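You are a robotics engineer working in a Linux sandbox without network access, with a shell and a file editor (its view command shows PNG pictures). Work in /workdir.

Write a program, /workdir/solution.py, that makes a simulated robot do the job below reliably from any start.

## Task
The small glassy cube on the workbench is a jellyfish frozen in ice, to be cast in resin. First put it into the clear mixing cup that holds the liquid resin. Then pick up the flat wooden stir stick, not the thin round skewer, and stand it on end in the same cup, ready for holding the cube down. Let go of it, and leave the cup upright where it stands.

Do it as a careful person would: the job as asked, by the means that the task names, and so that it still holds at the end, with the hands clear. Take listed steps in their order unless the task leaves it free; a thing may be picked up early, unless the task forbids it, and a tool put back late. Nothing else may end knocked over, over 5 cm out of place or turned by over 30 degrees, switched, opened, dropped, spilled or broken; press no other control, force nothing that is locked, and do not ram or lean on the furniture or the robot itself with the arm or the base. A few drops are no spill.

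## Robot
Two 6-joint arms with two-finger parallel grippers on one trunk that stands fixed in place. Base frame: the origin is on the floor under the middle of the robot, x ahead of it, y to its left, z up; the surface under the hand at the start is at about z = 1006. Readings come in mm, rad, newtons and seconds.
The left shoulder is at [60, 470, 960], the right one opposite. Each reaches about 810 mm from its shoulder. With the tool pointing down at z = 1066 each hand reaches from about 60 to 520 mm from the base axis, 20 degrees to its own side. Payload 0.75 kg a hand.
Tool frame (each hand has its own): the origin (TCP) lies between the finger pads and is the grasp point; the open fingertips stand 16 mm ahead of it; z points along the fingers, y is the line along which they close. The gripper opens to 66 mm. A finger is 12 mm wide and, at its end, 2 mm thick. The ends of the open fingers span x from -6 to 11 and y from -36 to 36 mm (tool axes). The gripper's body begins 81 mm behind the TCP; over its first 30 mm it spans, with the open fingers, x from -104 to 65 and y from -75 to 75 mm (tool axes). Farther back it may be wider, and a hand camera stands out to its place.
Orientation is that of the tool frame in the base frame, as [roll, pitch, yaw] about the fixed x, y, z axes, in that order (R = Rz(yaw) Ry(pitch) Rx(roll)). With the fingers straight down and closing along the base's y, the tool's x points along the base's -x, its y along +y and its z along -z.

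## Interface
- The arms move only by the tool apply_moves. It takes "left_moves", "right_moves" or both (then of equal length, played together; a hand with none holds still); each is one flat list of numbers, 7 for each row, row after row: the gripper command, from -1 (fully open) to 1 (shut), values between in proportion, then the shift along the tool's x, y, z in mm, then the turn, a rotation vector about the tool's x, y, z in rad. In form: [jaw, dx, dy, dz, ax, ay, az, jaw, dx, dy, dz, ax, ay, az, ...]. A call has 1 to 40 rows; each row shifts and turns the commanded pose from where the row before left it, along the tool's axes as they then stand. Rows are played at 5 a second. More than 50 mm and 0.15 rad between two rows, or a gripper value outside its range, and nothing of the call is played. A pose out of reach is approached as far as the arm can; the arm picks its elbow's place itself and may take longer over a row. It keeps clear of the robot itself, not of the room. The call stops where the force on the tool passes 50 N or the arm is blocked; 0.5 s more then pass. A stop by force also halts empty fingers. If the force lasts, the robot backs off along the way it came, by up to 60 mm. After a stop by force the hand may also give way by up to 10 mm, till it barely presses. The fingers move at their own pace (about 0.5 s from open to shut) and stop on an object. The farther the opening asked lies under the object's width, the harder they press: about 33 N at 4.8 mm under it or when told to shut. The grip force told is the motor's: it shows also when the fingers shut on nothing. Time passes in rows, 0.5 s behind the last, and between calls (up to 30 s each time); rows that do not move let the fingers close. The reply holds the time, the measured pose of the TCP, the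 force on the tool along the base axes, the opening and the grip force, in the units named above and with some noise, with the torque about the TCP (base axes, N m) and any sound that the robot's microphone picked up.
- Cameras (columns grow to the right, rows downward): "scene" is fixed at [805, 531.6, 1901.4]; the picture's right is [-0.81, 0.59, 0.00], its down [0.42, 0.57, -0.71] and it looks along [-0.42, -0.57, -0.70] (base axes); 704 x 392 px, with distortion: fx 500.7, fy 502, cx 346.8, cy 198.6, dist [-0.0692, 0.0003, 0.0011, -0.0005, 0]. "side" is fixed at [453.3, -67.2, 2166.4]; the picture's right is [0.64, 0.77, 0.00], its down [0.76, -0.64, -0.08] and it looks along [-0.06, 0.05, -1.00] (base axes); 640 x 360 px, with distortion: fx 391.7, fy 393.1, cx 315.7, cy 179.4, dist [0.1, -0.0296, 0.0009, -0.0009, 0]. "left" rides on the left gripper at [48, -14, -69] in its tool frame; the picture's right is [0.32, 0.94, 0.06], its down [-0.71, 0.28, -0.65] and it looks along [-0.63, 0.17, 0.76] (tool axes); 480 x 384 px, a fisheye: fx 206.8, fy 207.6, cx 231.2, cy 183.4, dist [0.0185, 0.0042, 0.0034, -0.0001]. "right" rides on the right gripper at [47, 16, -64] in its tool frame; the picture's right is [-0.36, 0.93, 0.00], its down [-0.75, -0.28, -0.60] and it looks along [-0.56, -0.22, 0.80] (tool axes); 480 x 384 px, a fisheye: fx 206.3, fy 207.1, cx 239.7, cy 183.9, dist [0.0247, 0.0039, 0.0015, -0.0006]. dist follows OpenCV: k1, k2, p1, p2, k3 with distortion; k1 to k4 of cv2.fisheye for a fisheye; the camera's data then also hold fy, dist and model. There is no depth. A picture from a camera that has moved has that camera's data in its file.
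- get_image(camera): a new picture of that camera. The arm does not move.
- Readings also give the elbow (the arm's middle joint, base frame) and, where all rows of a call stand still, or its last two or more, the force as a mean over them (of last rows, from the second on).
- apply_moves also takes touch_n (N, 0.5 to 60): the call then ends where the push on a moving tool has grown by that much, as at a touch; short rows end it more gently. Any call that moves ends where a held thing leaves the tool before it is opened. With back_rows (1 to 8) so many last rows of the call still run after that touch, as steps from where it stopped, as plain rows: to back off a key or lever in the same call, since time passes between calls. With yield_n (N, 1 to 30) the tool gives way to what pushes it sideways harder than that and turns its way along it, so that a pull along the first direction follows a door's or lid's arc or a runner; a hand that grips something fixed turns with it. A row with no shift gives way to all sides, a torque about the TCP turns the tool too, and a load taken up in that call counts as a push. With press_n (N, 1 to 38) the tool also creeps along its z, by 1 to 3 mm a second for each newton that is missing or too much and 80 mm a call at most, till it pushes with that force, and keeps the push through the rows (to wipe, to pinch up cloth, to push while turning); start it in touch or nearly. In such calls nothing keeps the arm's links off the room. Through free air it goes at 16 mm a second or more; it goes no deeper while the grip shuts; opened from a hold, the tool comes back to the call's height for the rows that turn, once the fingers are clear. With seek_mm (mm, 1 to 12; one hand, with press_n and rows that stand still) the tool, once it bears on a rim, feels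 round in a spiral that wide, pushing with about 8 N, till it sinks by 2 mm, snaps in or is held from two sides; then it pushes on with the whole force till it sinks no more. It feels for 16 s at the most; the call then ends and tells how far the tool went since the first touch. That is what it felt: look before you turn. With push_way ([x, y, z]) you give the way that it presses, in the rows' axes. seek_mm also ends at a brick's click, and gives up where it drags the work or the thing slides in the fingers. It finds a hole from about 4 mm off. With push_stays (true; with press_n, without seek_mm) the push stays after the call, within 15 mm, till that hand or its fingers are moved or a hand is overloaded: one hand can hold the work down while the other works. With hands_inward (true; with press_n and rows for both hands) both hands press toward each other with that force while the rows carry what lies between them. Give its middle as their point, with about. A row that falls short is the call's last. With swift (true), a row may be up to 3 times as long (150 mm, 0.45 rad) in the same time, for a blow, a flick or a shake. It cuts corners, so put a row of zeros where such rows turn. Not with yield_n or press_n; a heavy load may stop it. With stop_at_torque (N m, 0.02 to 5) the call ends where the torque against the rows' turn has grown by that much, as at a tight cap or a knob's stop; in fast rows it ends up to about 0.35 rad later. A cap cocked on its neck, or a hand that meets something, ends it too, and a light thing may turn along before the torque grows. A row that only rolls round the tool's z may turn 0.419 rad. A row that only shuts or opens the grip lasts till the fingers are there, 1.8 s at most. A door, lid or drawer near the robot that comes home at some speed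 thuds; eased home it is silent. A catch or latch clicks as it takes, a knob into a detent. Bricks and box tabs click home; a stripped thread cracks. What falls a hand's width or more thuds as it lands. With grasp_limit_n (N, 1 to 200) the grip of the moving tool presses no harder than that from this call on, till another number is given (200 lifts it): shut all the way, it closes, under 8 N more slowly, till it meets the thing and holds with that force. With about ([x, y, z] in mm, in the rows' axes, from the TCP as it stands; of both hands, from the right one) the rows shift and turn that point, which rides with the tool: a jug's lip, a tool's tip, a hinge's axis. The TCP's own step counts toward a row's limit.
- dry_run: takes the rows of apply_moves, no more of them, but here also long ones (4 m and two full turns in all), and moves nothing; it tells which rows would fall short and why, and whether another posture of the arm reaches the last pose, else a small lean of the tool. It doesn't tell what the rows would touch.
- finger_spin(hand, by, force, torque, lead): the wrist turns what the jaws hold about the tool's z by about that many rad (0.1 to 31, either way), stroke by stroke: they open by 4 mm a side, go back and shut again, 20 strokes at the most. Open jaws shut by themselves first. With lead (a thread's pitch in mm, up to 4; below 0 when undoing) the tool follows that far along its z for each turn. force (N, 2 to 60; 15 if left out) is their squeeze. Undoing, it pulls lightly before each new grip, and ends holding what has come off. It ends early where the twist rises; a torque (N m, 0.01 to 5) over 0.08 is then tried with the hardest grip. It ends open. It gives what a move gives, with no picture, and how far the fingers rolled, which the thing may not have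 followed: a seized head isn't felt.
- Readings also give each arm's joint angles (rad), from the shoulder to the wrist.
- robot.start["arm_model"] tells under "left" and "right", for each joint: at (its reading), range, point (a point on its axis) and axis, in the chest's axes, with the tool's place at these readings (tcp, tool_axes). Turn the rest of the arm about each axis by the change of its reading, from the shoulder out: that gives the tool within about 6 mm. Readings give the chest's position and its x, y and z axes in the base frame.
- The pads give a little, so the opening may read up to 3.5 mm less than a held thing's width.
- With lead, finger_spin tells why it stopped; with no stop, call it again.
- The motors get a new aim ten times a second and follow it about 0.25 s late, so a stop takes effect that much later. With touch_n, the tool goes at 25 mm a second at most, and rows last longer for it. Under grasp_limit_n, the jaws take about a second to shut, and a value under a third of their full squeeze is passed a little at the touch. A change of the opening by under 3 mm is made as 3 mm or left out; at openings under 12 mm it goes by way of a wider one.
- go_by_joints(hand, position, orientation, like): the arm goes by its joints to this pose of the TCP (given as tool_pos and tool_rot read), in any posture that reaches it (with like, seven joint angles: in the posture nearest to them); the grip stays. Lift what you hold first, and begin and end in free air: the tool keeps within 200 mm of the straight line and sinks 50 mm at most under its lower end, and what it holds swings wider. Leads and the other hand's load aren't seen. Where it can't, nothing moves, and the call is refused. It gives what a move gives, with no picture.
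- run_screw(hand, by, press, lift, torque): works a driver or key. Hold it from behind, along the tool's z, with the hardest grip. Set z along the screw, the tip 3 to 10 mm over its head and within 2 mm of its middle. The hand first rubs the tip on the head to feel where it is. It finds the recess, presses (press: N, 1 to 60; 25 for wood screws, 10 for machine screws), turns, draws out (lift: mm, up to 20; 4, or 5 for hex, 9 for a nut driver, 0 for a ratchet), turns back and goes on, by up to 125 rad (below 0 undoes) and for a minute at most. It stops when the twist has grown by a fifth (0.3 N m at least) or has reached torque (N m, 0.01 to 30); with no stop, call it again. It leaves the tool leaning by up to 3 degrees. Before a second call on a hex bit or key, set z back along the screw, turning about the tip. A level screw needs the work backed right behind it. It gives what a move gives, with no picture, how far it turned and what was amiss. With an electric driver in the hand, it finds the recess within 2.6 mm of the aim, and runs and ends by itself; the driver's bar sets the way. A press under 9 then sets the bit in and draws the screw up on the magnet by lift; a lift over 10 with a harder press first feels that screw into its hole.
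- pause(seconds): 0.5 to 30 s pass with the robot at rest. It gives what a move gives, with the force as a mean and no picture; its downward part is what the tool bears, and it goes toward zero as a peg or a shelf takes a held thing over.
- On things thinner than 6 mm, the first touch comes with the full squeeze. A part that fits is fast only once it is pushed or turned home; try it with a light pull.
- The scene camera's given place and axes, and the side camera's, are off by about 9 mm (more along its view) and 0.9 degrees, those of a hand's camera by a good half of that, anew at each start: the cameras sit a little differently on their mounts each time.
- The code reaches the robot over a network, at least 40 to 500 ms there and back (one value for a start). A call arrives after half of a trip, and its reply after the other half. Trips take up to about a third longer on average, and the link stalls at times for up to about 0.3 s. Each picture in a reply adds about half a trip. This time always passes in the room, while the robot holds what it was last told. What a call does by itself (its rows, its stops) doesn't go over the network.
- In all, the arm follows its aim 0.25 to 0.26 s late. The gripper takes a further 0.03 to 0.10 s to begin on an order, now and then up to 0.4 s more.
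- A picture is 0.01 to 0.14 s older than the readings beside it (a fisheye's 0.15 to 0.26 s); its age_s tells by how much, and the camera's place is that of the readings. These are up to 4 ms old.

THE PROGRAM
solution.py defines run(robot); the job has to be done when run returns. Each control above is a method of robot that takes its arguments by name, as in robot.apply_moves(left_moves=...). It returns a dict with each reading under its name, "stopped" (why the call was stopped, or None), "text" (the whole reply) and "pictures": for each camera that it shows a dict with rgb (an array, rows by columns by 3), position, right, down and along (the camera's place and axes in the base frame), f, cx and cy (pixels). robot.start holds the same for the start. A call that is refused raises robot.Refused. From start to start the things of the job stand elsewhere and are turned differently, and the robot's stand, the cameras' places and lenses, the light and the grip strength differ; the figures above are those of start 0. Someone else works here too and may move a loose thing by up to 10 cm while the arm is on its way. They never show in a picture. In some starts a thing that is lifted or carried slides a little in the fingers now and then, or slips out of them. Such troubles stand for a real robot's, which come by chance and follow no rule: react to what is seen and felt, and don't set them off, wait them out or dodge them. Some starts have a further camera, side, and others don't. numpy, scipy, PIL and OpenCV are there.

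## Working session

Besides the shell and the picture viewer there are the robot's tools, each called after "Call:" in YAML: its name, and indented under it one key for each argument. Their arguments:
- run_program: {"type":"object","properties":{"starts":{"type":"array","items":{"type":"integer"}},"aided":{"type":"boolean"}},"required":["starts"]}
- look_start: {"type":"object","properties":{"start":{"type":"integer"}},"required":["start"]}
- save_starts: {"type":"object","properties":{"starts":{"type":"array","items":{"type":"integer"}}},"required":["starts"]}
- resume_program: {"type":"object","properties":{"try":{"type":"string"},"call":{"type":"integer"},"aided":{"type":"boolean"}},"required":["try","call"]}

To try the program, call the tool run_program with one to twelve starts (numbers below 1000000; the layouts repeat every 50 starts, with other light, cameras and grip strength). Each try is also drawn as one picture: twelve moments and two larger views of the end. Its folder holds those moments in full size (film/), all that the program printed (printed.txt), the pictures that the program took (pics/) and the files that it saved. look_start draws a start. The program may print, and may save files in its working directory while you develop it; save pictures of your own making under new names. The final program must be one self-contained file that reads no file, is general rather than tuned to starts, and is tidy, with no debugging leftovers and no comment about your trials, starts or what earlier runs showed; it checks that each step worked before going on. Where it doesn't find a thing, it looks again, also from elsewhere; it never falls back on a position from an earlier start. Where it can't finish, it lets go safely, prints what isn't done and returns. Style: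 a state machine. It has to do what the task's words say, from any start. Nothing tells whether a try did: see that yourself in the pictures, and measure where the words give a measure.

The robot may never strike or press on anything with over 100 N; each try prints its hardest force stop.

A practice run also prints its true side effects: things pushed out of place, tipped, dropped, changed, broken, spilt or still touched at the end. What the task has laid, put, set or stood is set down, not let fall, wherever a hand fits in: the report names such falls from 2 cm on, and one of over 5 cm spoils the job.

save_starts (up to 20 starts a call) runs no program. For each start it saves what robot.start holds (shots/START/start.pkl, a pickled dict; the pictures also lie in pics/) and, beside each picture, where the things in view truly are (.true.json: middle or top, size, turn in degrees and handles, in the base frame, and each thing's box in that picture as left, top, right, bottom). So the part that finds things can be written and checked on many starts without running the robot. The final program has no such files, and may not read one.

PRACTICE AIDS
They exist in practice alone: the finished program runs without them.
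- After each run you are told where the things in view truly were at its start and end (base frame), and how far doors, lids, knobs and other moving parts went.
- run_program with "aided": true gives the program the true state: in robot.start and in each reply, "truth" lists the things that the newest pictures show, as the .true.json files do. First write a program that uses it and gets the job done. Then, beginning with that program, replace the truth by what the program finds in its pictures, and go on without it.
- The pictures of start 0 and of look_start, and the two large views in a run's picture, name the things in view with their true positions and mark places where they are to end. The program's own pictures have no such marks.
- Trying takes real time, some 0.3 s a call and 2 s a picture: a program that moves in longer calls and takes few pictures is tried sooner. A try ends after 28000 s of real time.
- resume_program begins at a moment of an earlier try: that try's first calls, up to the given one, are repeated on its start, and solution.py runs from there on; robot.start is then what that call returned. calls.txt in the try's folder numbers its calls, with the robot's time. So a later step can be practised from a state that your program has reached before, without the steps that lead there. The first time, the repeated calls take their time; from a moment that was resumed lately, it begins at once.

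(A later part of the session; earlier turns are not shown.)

View /workdir/v/scene0.png

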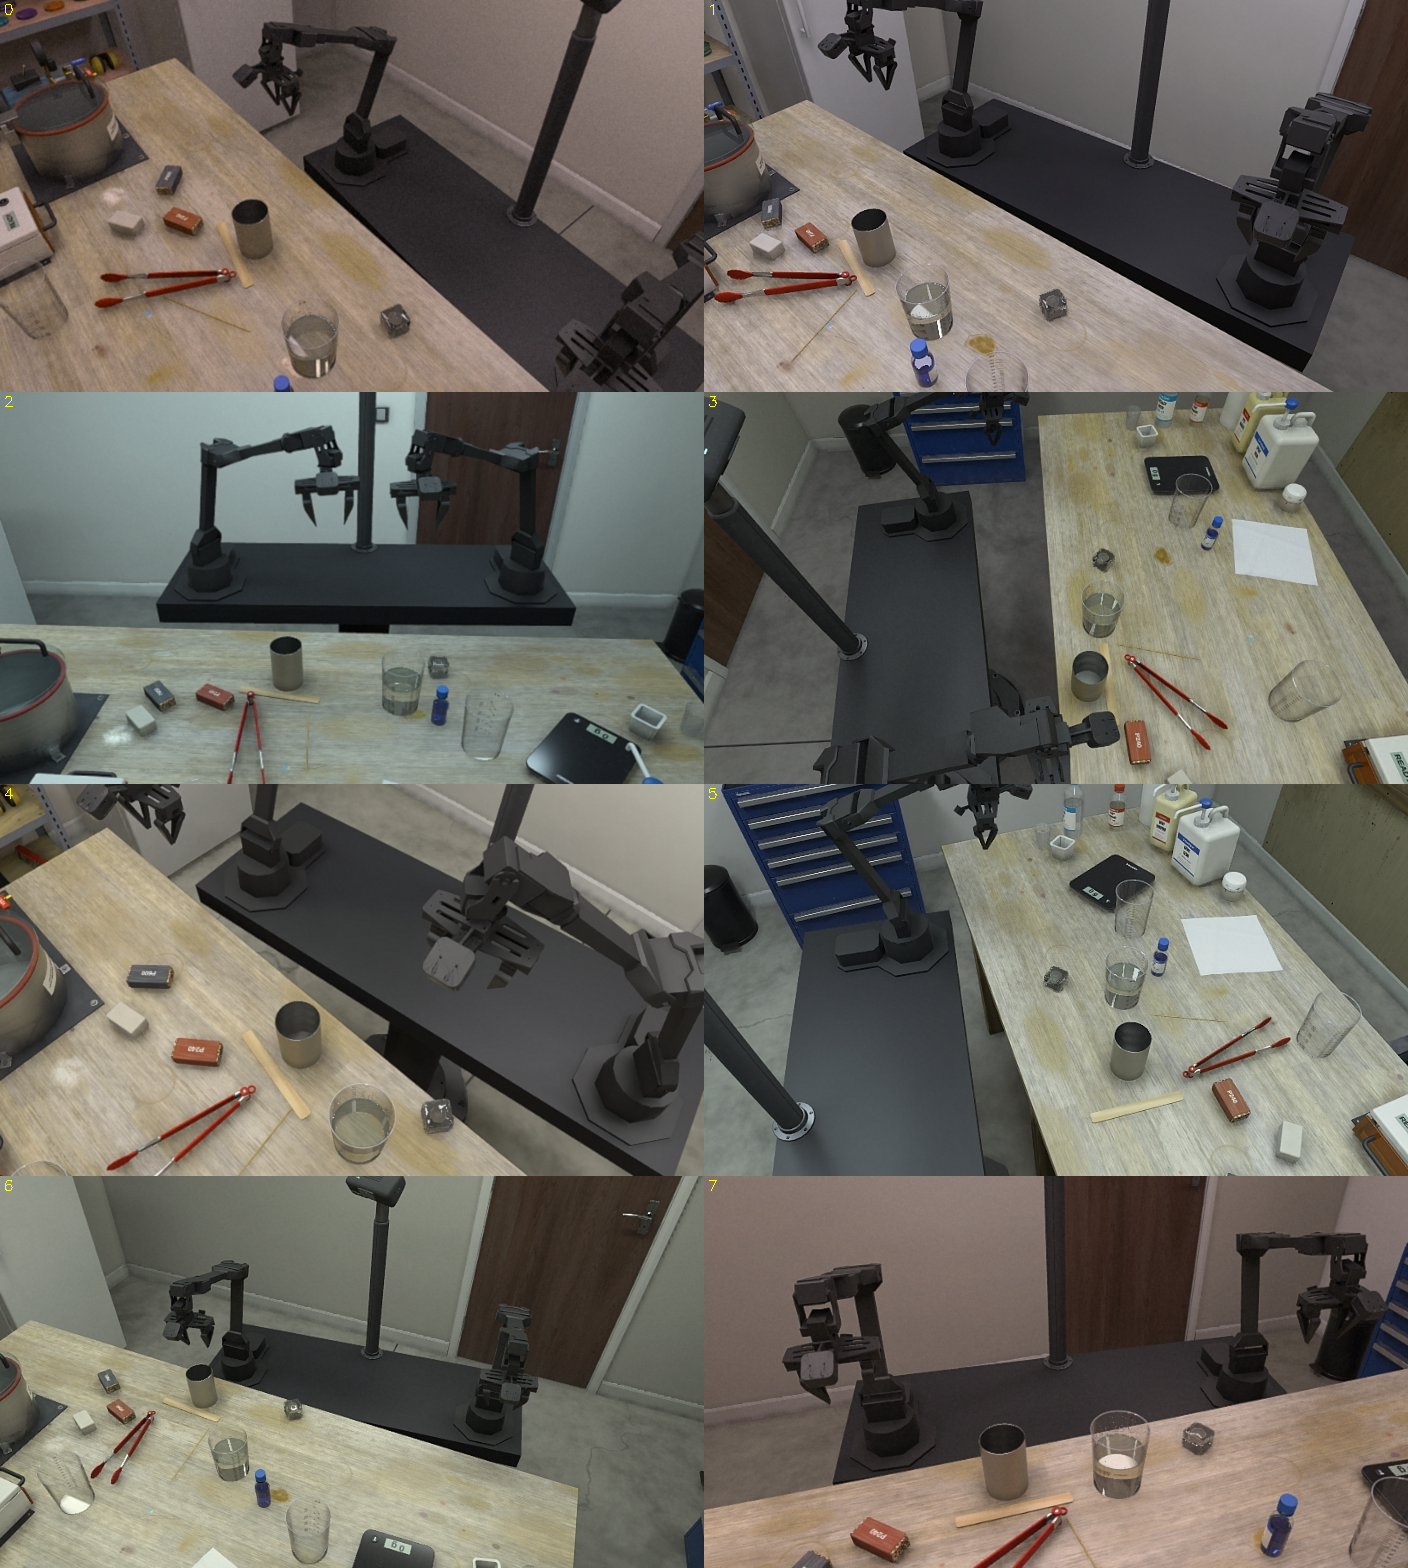

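View /workdir/v/side0.png

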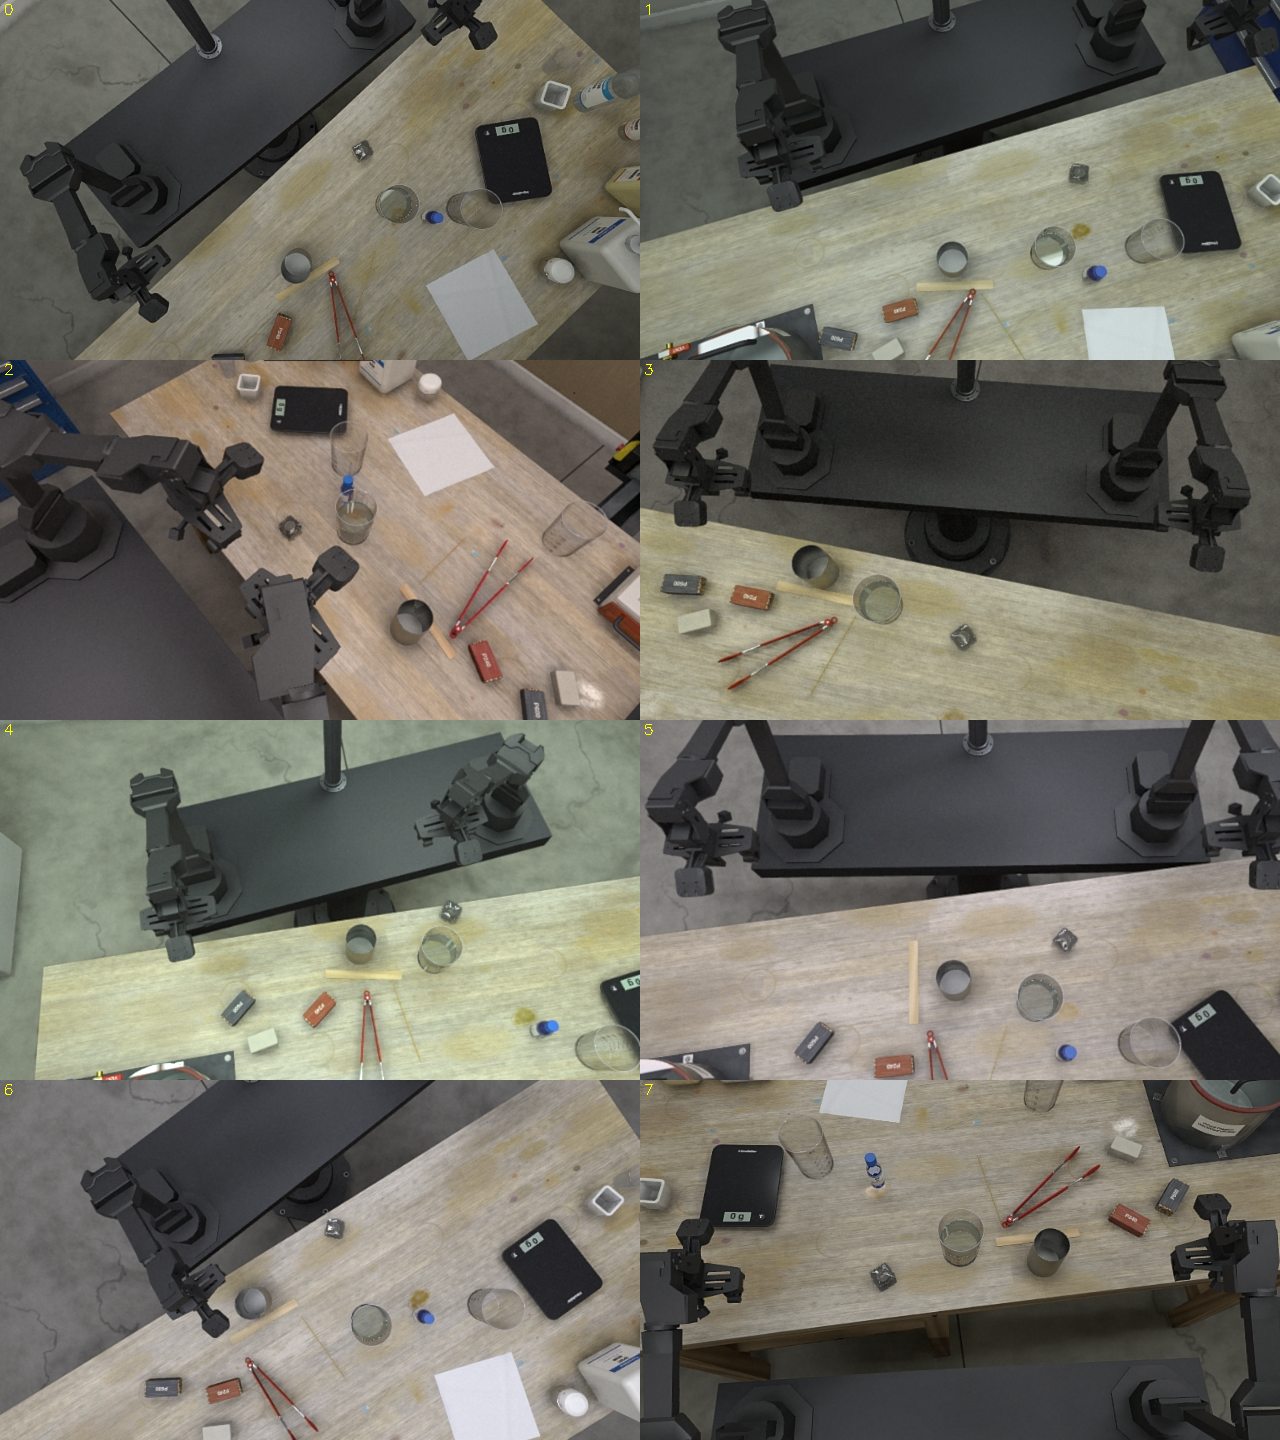

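View /workdir/v/scene8.png

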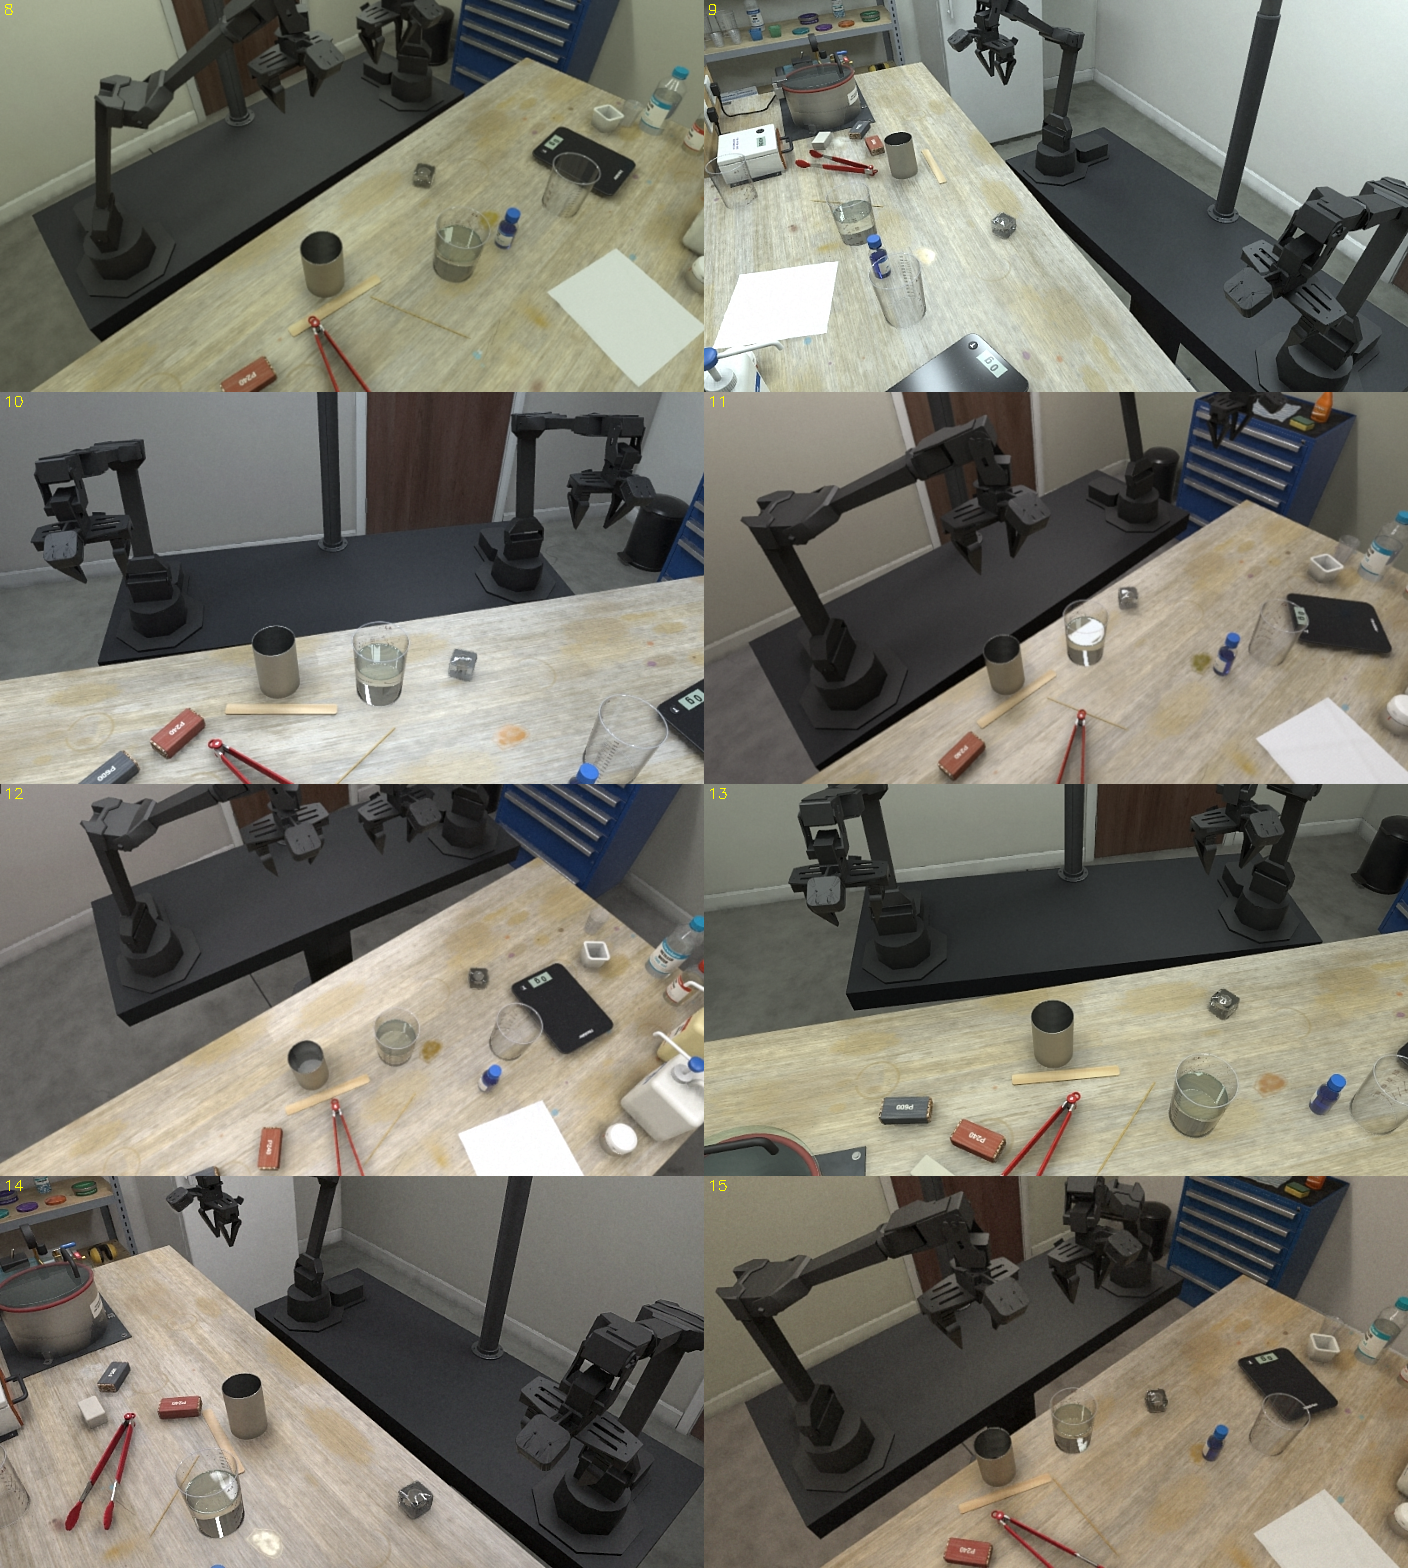

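View /workdir/v/side8.png

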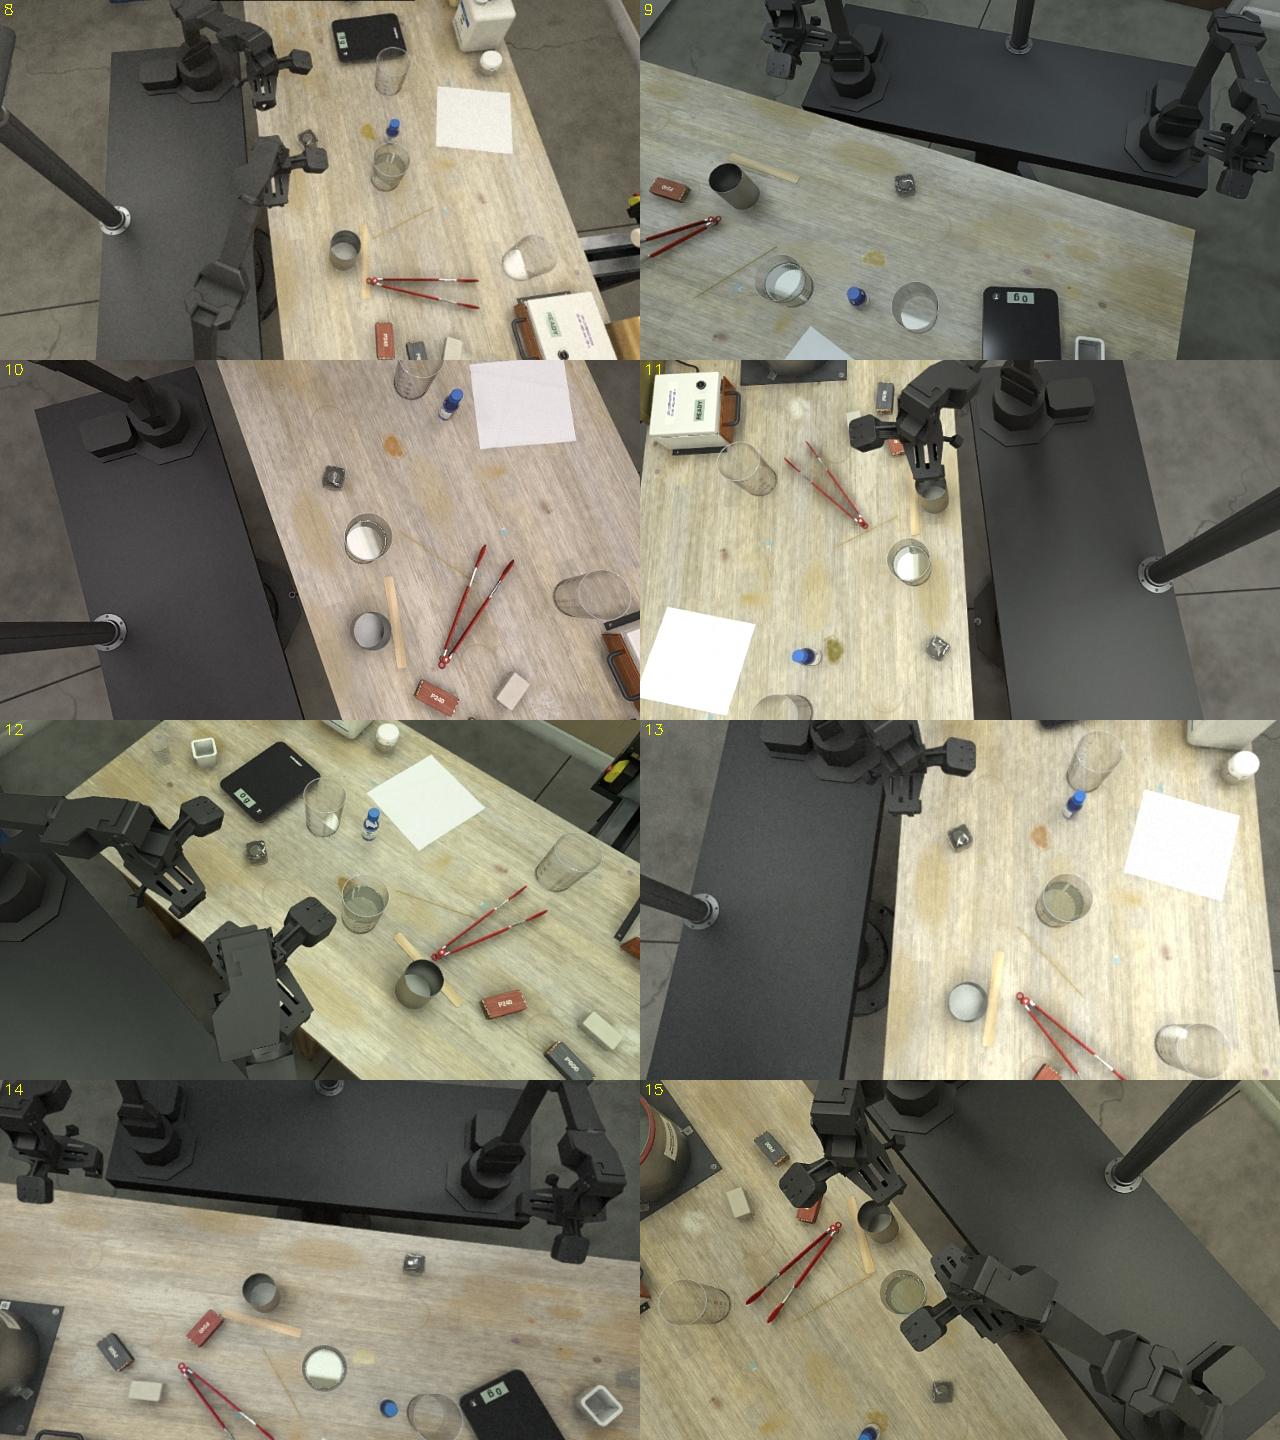

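View /workdir/v/scene24.png

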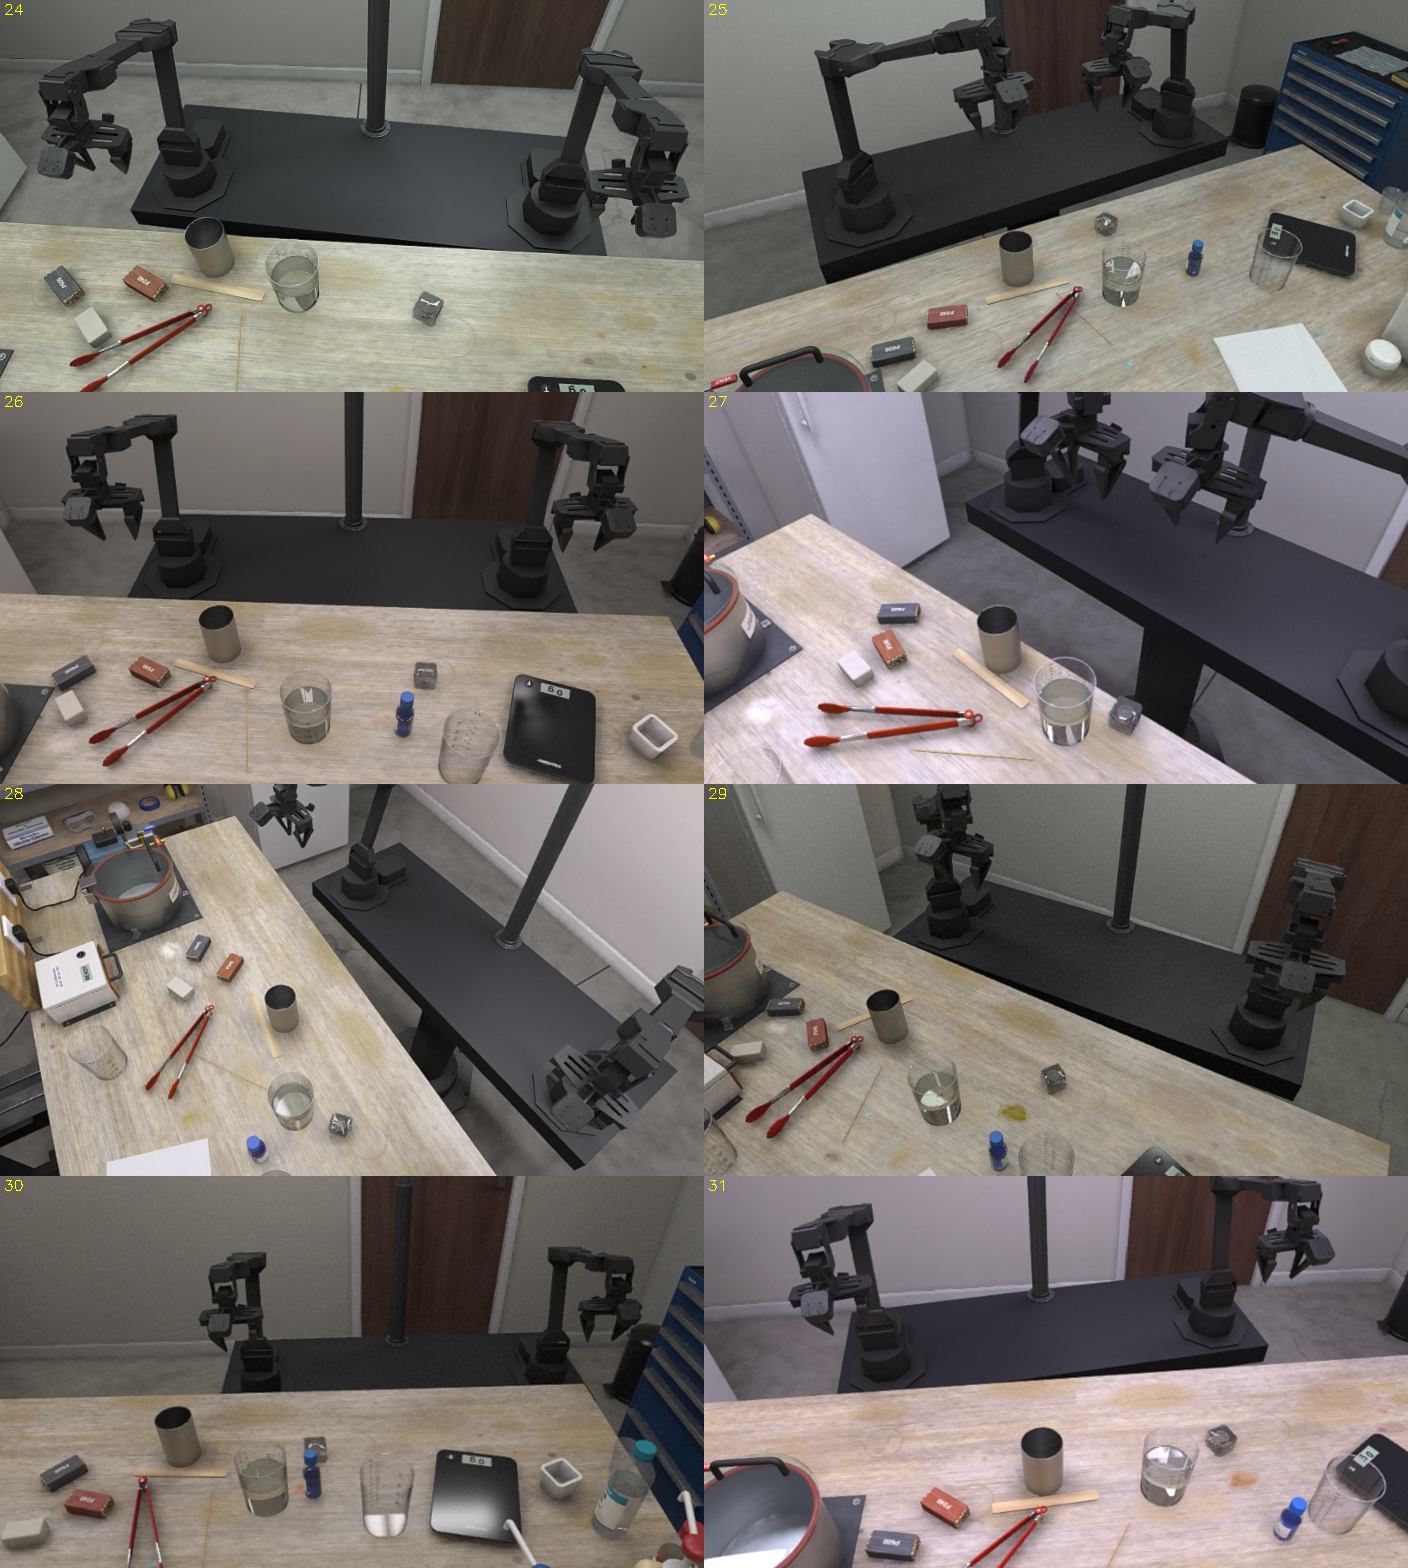

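```bash
cd /workdir; lscpu | grep -E "Model name|Flags" | cut -c1-1500; python3 - <<'E'
import numpy as np,time
a=np.random.rand(2000,2000).astype('f4');t=time.time()
for i in range(5):a@a
print(5*16/(time.time()-t),'GFLOPS')
E
for g in osmesa egl; do MUJOCO_GL=$g python3 -c "
import mujoco
m=mujoco.MjModel.from_xml_string('<mujoco><worldbody><light/><geom size=\"1\"/></worldbody></mujoco>');d=mujoco.MjData(m);r=mujoco.Renderer(m);r.update_scene(d);print(r.render().shape)" 2>&1 | tail -1; done; df -h /workdir
```

```text
370.3812712278808 GFLOPS
AttributeError: 'NoneType' object has no attribute 'glGetError'
AttributeError: 'NoneType' object has no attribute 'eglQueryString'
Filesystem      Size  Used Avail Use% Mounted on
/dev/vda        252G  1.6G   80G   2% /bash: lscpu: command not found
```

```bash
cd /workdir; cat > solution.py <<'E'
import numpy as np, time, os
def show(r,tag):
    print(tag, 't',r['t'],r['left_tool_pos'],r['left_tool_rot'],r['left_wrist_force'],r['left_gripper_width'],r['stopped'],list(r.get('pictures',{})), 'wall %.1f'%(time.time()-T0))
def run(robot):
    global T0
    T0=time.time()
    a=np.random.rand(1500,1500).astype('f4');t=time.time();c=time.process_time()
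    for i in range(3):a@a
    print(3*6.75/(time.time()-t),'GFLOPS',time.process_time()-c)
    r=robot.apply_moves(left_moves=[-1,0,0,-20,0,0,0]*3);show(r,'up60');print(r['text']);print(r.keys())
    for i in range(3):
        r=robot.apply_moves(left_moves=[-1,0,0,0,0,0,0]);show(r,'zero')
    r=robot.apply_moves(left_moves=[-1,-20,-20,0,0,0,0]*8);show(r,'fw160')
    for i in range(3):
        r=robot.apply_moves(left_moves=[-1,0,0,1,0,0,0]);show(r,'down1')
    for i in range(3):
        r=robot.apply_moves(left_moves=[-1,-2,0,0,0,0,0]);show(r,'fw2')
    r=robot.get_image(camera='left');print(r.keys());print(r['text']);print(r.get('truth'));print(time.time()-T0)
    r=robot.get_image(camera='scene');print(r['text']);print(time.time()-T0)
    r=robot.dry_run(left_moves=[-1,-400,0,0,0,0,0]);print(r)
    r=robot.pause(seconds=0.5);show(r,'pause');print(r['text'])
    r=robot.go_by_joints(hand='left',position=[400,300,1250],orientation=[3.1416,-0.5,2.5]);show(r,'gbj');print(r['text'])
    r=robot.apply_moves(left_moves=[1,0,0,0,0,0,0]);show(r,'shut')
    r=robot.get_image(camera='left')
    r=robot.apply_moves(left_moves=[0,0,0,0,0,0,0]);show(r,'half')
    r=robot.get_image(camera='left')
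E
```

```text
(no output)
```

Call:
run_program:
  starts: [0]
  aided: true

```text
start 0: the program crashed; ended at 13 s after 16 calls; force stops 0; side effects: none; picture: runs/003_start0/film.png
truly, at the start (base frame, mm): jellyfish ice cube middle [408.0, 140.0, 1026.0], turned -10.0 degrees; mixing cup middle [580.0, 105.0, 1072.0], turned 33.0 degrees; stir stick middle [590.0, -217.0, 1008.0], turned -98.0 degrees; kitchen scale tare button middle [597.0, 448.0, 1026.0], slid to -0.0 (shut 0.0, open 2.0); sanding block middle [622.0, -528.0, 1021.0], turned -129.0 degrees; stick tin middle [536.0, -208.0, 1063.0], turned -116.0 degrees; measuring beaker middle [566.0, 717.0, 1043.0], turned -79.0 degrees; sanding block middle [649.0, -367.0, 1021.0], turned -60.0 degrees; ice cube mould middle [630.0, 642.0, 1033.0], turned -59.0 degrees; kitchen scale middle [703.0, 452.0, 1015.0], turned -120.0 degrees
truly, at the end (base frame, mm): jellyfish ice cube middle [408.0, 140.0, 1026.0], turned -10.0 degrees; mixing cup middle [580.0, 105.0, 1072.0], turned 33.0 degrees; stir stick middle [590.0, -217.0, 1008.0], turned -98.0 degrees; kitchen scale tare button middle [597.0, 448.0, 1026.0], slid to -0.0 (shut 0.0, open 2.0); blue dye bottle cap middle [674.0, 164.0, 1110.0], turned -115.0 degrees; sanding block middle [622.0, -528.0, 1021.0], turned -129.0 degrees; spare mixing cup middle [718.0, 255.0, 1077.0], turned -52.0 degrees; kitchen scale middle [703.0, 452.0, 1015.0], turned -120.0 degrees; stick tin middle [536.0, -208.0, 1063.0], turned -116.0 degrees; blue dye bottle middle [674.0, 164.0, 1060.0], turned -115.0 degrees; sanding block middle [649.0, -367.0, 1021.0], turned -60.0 degrees; ice cube mould middle [630.0, 642.0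, 1033.0], turned -59.0 degrees; measuring beaker middle [566.0, 717.0, 1043.0], turned -79.0 degrees
truly, parts that move: kitchen scale tare button slides from 0 (shut) to 2 (open) mm: -0 at the start, -0 to -0 on the way, -0 at the end
yaw': -52.0, 'tilt': 0, 'foot_top_z': [1006.0, 1147.0]}, {'name': 'kitchen scale', 'centre': [703.0, 452.0, 1015.0], 'size': [178.0, 230.0, 19.0], 'yaw': -120.0, 'tilt': 0, 'foot_top_z': [1006.0, 1025.0]}, {'name': 'stick tin', 'centre': [536.0, -208.0, 1063.0], 'size': [79.0, 79.0, 115.0], 'yaw': -116.0, 'tilt': 0, 'foot_top_z': [1006.0, 1121.0]}, {'name': 'blue dye bottle', 'centre': [674.0, 164.0, 1060.0], 'size': [37.0, 37.0, 108.0], 'yaw': -115.0, 'tilt': 0, 'foot_top_z': [1006.0, 1114.0]}, {'name': 'sanding block', 'centre': [649.0, -367.0, 1021.0], 'size': [90.0, 44.0, 29.0], 'yaw': -60.0, 'tilt': 0, 'foot_top_z': [1006.0, 1035.0]}, {'name': 'ice cube mould', 'centre': [630.0, 642.0, 1033.0], 'size': [59.0, 59.0, 54.0], 'yaw': -59.0, 'tilt': 0, 'foot_top_z': [1006.0, 1060.0]}, {'name': 'measuring beaker', 'centre': [566.0, 717.0, 1043.0], 'size': [56.0, 55.0, 74.0], 'yaw': -79.0, 'tilt': 0, 'foot_top_z': [1006.0, 1080.0]}], 'pictures': {}}
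pause t 12.5 [411.4, 361.6, 1211.8] [3.136, -0.009, 3.138] [-21.4, 5.6, -23.3] 66.0 None [] wall 9.3
t: 12.5
left_tool_pos: [411.4, 361.6, 1211.8]
left_tool_rot: [3.136, -0.009, 3.138]
left_wrist_force: [-21.4, 5.6, -23.3]
left_mean force: [-21.28, 5.51, -23.09]
left_moment: [-0.19, -0.4, -0.03]
left_gripper_width: 66.0
left_finger_force: 0.1
left_joint angles: [0.3, 0.222, 0.0, 0.737, -0.002, 2.194, 0.295]
left_elbow: [179.1, 433.0, 1238.9]
right_tool_pos: [300.1, -470.1, 1157.6]
right_tool_rot: [-3.14, -0.009, -3.138]
right_wrist_force: [0.3, 0.3, 1.4]
right_mean force: [1.09, -0.5, 1.29]
right_moment: [-0.03, 0.06, 0.0]
right_gripper_width: 66.0
right_finger_force: 0.1
right_joint angles: [0.002, -0.337, 0.0, 1.587, -0.002, 1.901, -0.003]
right_elbow: [17.2, -470.1, 1262.9]
chest position: [-0.0, 0.0, 960.0]
chest axes: [[1.0, 0.0, 0.0], [0.0, 1.0, 0.0], [0.0, 0.0, 1.0]]
Traceback (most recent call last):
  File "solution.py", line 22, in run
    r=robot.go_by_joints(hand='left',position=[400,300,1250],orientation=[3.1416,-0.5,2.5]);show(r,'gbj');print(r['text'])
Refused: it found no way there; nothing moved
```

```bash
cd /workdir; ls runs/003_start0 runs/003_start0/*/; cut -c1-420 runs/003_start0/printed.txt | grep -v -E "^(right_|chest)" | head -60
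```

```text
runs/003_start0:
calls.txt
film
film.png
pics
printed.txt
solution.py

runs/003_start0/film/:
00_0s.png
01_0s.png
02_6s.png
03_6s.png
04_6s.png
05_11s.png
06_11s.png
07_11s.png
08_11s.png
09_11s.png
10_13s.png
11_13s.png

runs/003_start0/pics/:
000_left.json
000_left.png
000_right.json
000_right.png
000_scene.json
000_scene.png
000_side.json
000_side.png
014_left.json
014_left.png
015_scene.json
015_scene.png
179.29559881193887 GFLOPS 0.11116804600000002
up60 t 1.3 [300.3, 469.7, 1215.3] [3.141, -0.007, 3.138] [-10.0, 0.1, -16.0] 66.0 None [] wall 1.1
t: 1.3
left_tool_pos: [300.3, 469.7, 1215.3]
left_tool_rot: [3.141, -0.007, 3.138]
left_wrist_force: [-10.0, 0.1, -16.0]
left_moment: [-0.08, -0.38, -0.06]
left_gripper_width: 66.0
left_finger_force: 0.2
left_joint angles: [0.002, -0.255, 0.0, 1.304, 0.0, 2.101, -0.002]
left_elbow: [42.0, 470.0, 1265.1]
left joints allow a turn about the tool's z of: [2.967, -2.967]
dict_keys(['stopped', 'text', 't', 'left_tool_pos', 'left_tool_rot', 'left_wrist_force', 'left_moment', 'left_gripper_width', 'left_finger_force', 'left_joint angles', 'left_elbow', 'right_tool_pos', 'right_tool_rot', 'right_wrist_force', 'right_moment', 'right_gripper_width', 'right_finger_force', 'right_joint angles', 'right_elbow', "left joints allow a turn about the tool's z of", 'chest position', 'chest axes', '
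zero t 2.3 [300.4, 469.6, 1216.5] [3.141, -0.007, 3.138] [-11.5, 1.0, -16.2] 66.0 None [] wall 1.6
zero t 3.1 [300.4, 469.6, 1216.5] [3.141, -0.007, 3.138] [-11.1, -0.2, -16.4] 66.0 None [] wall 2.1
zero t 4.0 [300.4, 469.6, 1216.5] [3.141, -0.007, 3.138] [-11.1, 1.4, -17.0] 66.0 None [] wall 2.6
fw160 t 5.8 [405.6, 364.1, 1215.2] [3.136, -0.011, 3.138] [-19.0, 7.1, -22.9] 66.0 None [] wall 3.8
down1 t 6.7 [406.0, 363.9, 1215.1] [3.136, -0.011, 3.138] [-19.9, 6.7, -22.4] 66.0 None [] wall 4.5
down1 t 7.5 [406.0, 363.8, 1215.1] [3.136, -0.011, 3.138] [-6.2, 2.5, -3.7] 66.0 None [] wall 5.0
down1 t 8.3 [407.9, 362.4, 1210.6] [3.134, -0.016, 3.138] [13.2, -3.7, 16.1] 66.0 None [] wall 5.5
fw2 t 9.2 [408.0, 362.3, 1210.8] [3.136, -0.014, 3.138] [-17.6, 6.3, -20.2] 66.0 None [] wall 6.0
fw2 t 10.0 [408.9, 361.9, 1211.4] [3.136, -0.011, 3.138] [-20.0, 5.7, -21.8] 66.0 None [] wall 6.5
fw2 t 10.8 [411.4, 361.6, 1211.8] [3.136, -0.009, 3.138] [-21.1, 5.8, -22.7] 66.0 None [] wall 7.0
dict_keys(['stopped', 'text', 'taken', 'truth', 'pictures'])
taken
[{'name': 'jellyfish ice cube', 'centre': [408.0, 140.0, 1026.0], 'size': [48.0, 48.0, 40.0], 'yaw': -10.0, 'tilt': 0, 'foot_top_z': [1006.0, 1046.0]}, {'name': 'mixing cup', 'centre': [580.0, 105.0, 1072.0], 'size': [101.0, 99.0, 132.0], 'yaw': 33.0, 'tilt': 0, 'foot_top_z': [1006.0, 1138.0]}, {'name': 'stir stick', 'centre': [590.0, -217.0, 1008.0], 'size': [209.0, 23.0, 4.0], 'yaw': -98.0, 'tilt': 0, 'foot_top_z':
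7.915660381317139
taken
8.463599681854248
{'stopped': None, 'text': 'left hand would fall short: row 1 (row 1: joint 5 at its end (1 is at the shoulder); short by 391.0 mm and 0.0 rad; no clear posture reaches the last pose from here)', 'left hand would fall short': 'row 1 (row 1: joint 5 at its end (1 is at the shoulder); short by 391.0 mm and 0.0 rad; no clear posture reaches the last pose from here)', 'truth': [{'name': 'jellyfish ice cube', 'centre': [40
pause t 12.5 [411.4, 361.6, 1211.8] [3.136, -0.009, 3.138] [-21.4, 5.6, -23.3] 66.0 None [] wall 9.3
t: 12.5
left_tool_pos: [411.4, 361.6, 1211.8]
left_tool_rot: [3.136, -0.009, 3.138]
left_wrist_force: [-21.4, 5.6, -23.3]
left_mean force: [-21.28, 5.51, -23.09]
left_moment: [-0.19, -0.4, -0.03]
left_gripper_width: 66.0
left_finger_force: 0.1
left_joint angles: [0.3, 0.222, 0.0, 0.737, -0.002, 2.194, 0.295]
left_elbow: [179.1, 433.0, 1238.9]
Traceback (most recent call last):
  File "solution.py", line 22, in run
    r=robot.go_by_joints(hand='left',position=[400,300,1250],orientation=[3.1416,-0.5,2.5]);show(r,'gbj');print(r['text'])
Refused: it found no way there; nothing moved
```

```bash
cd /workdir; cat > lay.py <<'E'
import json,glob,pickle,os,numpy as np
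def truth(s):
    T={}
    for f in sorted(glob.glob(f'shots/{s}/pics/*.true.json')):
        for t in json.load(open(f))['things']:
            k=t['name']
            if k in T and T[k]['centre']!=t['centre']: k+=' 2'
            T.setdefault(k,t)
    return T
if __name__=='__main__':
  names={}
  for s in range(40):
    T=truth(s)
    for k,t in T.items(): names.setdefault(k,[]).append(np.round(np.array(t.get('size',[0,0,0]))*209/T['stir stick']['size'][0]))
    o=f"{s:2d} z{T['mixing cup']['foot_top_z'][0]-960:5.0f} "
    for n in ['jellyfish ice cube','mixing cup','stir stick']:
        c=np.array(T[n]['centre'][:2]); o+=f" {n[-5:]} L{np.linalg.norm(c-[60,470]):4.0f} R{np.linalg.norm(c-[60,-470]):4.0f} "
    st=T['stir stick'];a=np.radians(st['yaw']);u=np.array([np.cos(a),np.sin(a)]);v=np.array([-u[1],u[0]])
    for n in ['stick tin','mixing cup']:
      if n in T:
        d=np.array(T[n]['centre'][:2])-st['centre'][:2]; o+=f" {n[-3:]} along {d@u:4.0f} gap {abs(d@v)-T[n]['size'][0]/2-st['size'][1]/2:4.0f}"
    o+=' cube-cup %d'%np.linalg.norm(np.array(T['mixing cup']['centre'][:2])-T['jellyfish ice cube']['centre'][:2])
    print(o)
  for k,v in names.items(): print(k,len(v),np.min(v,0),np.max(v,0))
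E
python3 lay.py
```

```text
 0 z   46   cube L 480 R 702  g cup L 635 R 775  stick L 868 R 587  tin along   -1 gap    4 cup along -317 gap   -7 cube-cup 175
 1 z  -46   cube L 492 R 734  g cup L 720 R 718  stick L 893 R 587  tin along    3 gap    9 cup along -229 gap   15 cube-cup 229
 2 z -139   cube L 500 R 746  g cup L 651 R 738  stick L 829 R 550  tin along   -5 gap    5 cup along -269 gap  -31 cube-cup 150
 3 z   27   cube L 646 R 714  g cup L 747 R 543  stick L 873 R 449  tin along    5 gap    0 cup along -159 gap  -58 cube-cup 197
 4 z  -86   cube L 401 R 721  g cup L 541 R 697  stick L 687 R 541  tin along   12 gap   16 cup along -191 gap  -11 cube-cup 140
 5 z  -49   cube L 447 R 749  g cup L 604 R 764  stick L 765 R 536  cup along  -64 gap  215 cube-cup 159
 6 z   57   cube L 672 R 469  g cup L 885 R 625  stick L 986 R 398  tin along  -12 gap    6 cup along -246 gap   77 cube-cup 266
 7 z   20   cube L 433 R 720  g cup L 614 R 597  stick L 787 R 485  tin along    3 gap   13 cup along -194 gap  -51 cube-cup 197
 8 z  -99   cube L 431 R 712  g cup L 687 R 719  stick L 801 R 494  tin along  -13 gap    7 cup along -246 gap   10 cube-cup 257
 9 z  -51   cube L 751 R 431  g cup L1078 R 661  stick L1122 R 389  tin along  -10 gap   37 cup along  233 gap  201 cube-cup 368
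10 z  -48   cube L 467 R 737  g cup L 603 R 602  stick L 767 R 481  tin along   12 gap   16 cup along -183 gap  -12 cube-cup 174
11 z  -93   cube L 444 R 637  g cup L 618 R 497  stick L 772 R 360  tin along   -7 gap    3 cup along -176 gap  -51 cube-cup 186
12 z -145   cube L 520 R 803  g cup L 736 R 646  stick L 883 R 571  tin along   16 gap   10 cup along -172 gap  -18 cube-cup 271
13 z  -81   cube L 407 R 772  g cup L 682 R 791  stick L 744 R 556  tin along   19 gap    8 cup along -221 gap   50 cube-cup 275
14 z  -49   cube L 357 R 801  g cup L 703 R 796  stick L 744 R 616  cup along -180 gap    6 cube-cup 346
15 z -144   cube L 499 R 713  g cup L 627 R 500  stick L 800 R 372  tin along   -1 gap    8 cup along -178 gap   12 cube-cup 223
16 z    4   cube L 575 R 627  g cup L 671 R 742  stick L 828 R 558  tin along   16 gap    8 cup along -255 gap  -51 cube-cup 153
17 z -127   cube L 565 R 705  g cup L 817 R 731  stick L 777 R 461  tin along   51 gap   23 cup along -103 gap  194 cube-cup 252
18 z -154   cube L 357 R 791  g cup L 640 R 781  stick L 723 R 599  tin along    0 gap   10 cup along -190 gap   21 cube-cup 283
19 z  -49   cube L 520 R 718  g cup L 686 R 731  stick L 841 R 632  tin along   14 gap   -0 cup along -193 gap   -6 cube-cup 166
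20 z  -73   cube L 523 R 538  g cup L 633 R 582  stick L 774 R 466  tin along    2 gap   14 cup along -170 gap  -50 cube-cup 145
21 z  -56   cube L 538 R 781  g cup L 714 R 738  stick L 888 R 595  tin along   27 gap    0 cup along -241 gap    4 cube-cup 185
22 z  -55   cube L 472 R 857  g cup L 696 R 905  stick L 599 R 670  cup along  192 gap   90 cube-cup 224
23 z  -43   cube L 601 R 766  g cup L 810 R 667  stick L 848 R 436  tin along   13 gap    6 cup along -212 gap   48 cube-cup 244
24 z  -45   cube L 454 R 726  g cup L 659 R 501  stick L 818 R 396  tin along   23 gap    9 cup along -175 gap  -42 cube-cup 268
25 z -152   cube L 506 R 592  g cup L 696 R 650  stick L 775 R 460  tin along    8 gap    5 cup along -187 gap   22 cube-cup 215
26 z  -49   cube L 496 R 753  g cup L 739 R 662  stick L 842 R 446  tin along   10 gap   19 cup along -238 gap    3 cube-cup 258
27 z -139   cube L 489 R 703  g cup L 588 R 691  stick L 730 R 583  tin along   13 gap    1 cup along -174 gap  -44 cube-cup 99
28 z  -76   cube L 619 R 869  g cup L 720 R 847  stick L 834 R 647  cup along -260 gap  -46 cube-cup 112
29 z  -67   cube L 546 R 712  g cup L 783 R 707  stick L 943 R 441  tin along  -12 gap   38 cup along  -16 gap  286 cube-cup 237
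30 z   62   cube L 896 R 535  g cup L1050 R 635  stick L1174 R 550  tin along    9 gap    5 cup along -204 gap   14 cube-cup 161
31 z  -53   cube L 530 R 881  g cup L 675 R 810  stick L 812 R 650  cup along -232 gap  -53 cube-cup 177
32 z   51   cube L 411 R1121  g cup L 631 R1087  stick L 654 R 890  cup along -222 gap  -22 cube-cup 282
33 z  -80   cube L 311 R 779  g cup L 569 R 523  stick L 739 R 364  tin along   12 gap   -0 cup along -185 gap   -4 cube-cup 300
34 z   26   cube L 666 R 565  g cup L 870 R 656  stick L1050 R 572  tin along  -12 gap    5 cup along -237 gap  -25 cube-cup 218
35 z -144   cube L 454 R 758  g cup L 740 R 625  stick L 791 R 442  tin along   10 gap    7 cup along -176 gap   14 cube-cup 307
36 z  -63   cube L 501 R 700  g cup L 710 R 771  stick L 775 R 536  tin along    9 gap   17 cup along -230 gap   37 cube-cup 220
37 z  -61   cube L 462 R 618  g cup L 695 R 684  stick L 828 R 504  tin along  -11 gap   10 cup along -222 gap   -3 cube-cup 262
38 z  -70   cube L 541 R 737  g cup L 752 R 667  stick L 887 R 547  tin along   -7 gap    0 cup along -196 gap  -42 cube-cup 223
39 z -166   cube L 588 R 589  g cup L 668 R 711  stick L 869 R 580  tin along   16 gap   11 cup along -240 gap   30 cube-cup 152
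jellyfish ice cube 40 [48. 48. 39.] [48. 48. 40.]
mixing cup 40 [100.  98. 131.] [101. 100. 133.]
stir stick 40 [209.  22.   3.] [209.  23.   4.]
kitchen scale tare button 15 [0. 0. 0.] [0. 0. 0.]
sanding block 26 [89. 43. 25.] [90. 44. 30.]
stick tin 34 [ 79.  79. 115.] [ 80.  80. 116.]
measuring beaker 10 [56. 54. 67.] [57. 56. 75.]
sanding block 2 20 [89. 43. 25.] [90. 44. 30.]
ice cube mould 13 [56. 56. 49.] [63. 63. 60.]
kitchen scale 11 [177. 229.  18.] [178. 230.  19.]
vent valve 6 [0. 0. 0.] [0. 0. 0.]
vacuum chamber lid 5 [0. 0. 0.] [0. 0. 0.]
blue dye bottle cap 12 [25. 25. 14.] [28. 28. 18.]
blue dye bottle 7 [35. 35. 97.] [ 38.  38. 118.]
hard felt polishing block 12 [73. 41. 29.] [74. 42. 34.]
tongs 10 [261.  44.  29.] [301.  51.  34.]
bamboo skewer 9 [196.   2.   2.] [221.   3.   3.]
pump valve 3 [0. 0. 0.] [0. 0. 0.]
spare mixing cup 5 [100.  98. 127.] [101.  99. 141.]
distilled water bottle cap 2 [34. 34. 16.] [38. 38. 18.]
distilled water bottle 1 [ 71.  71. 218.] [ 71.  71. 218.]
```

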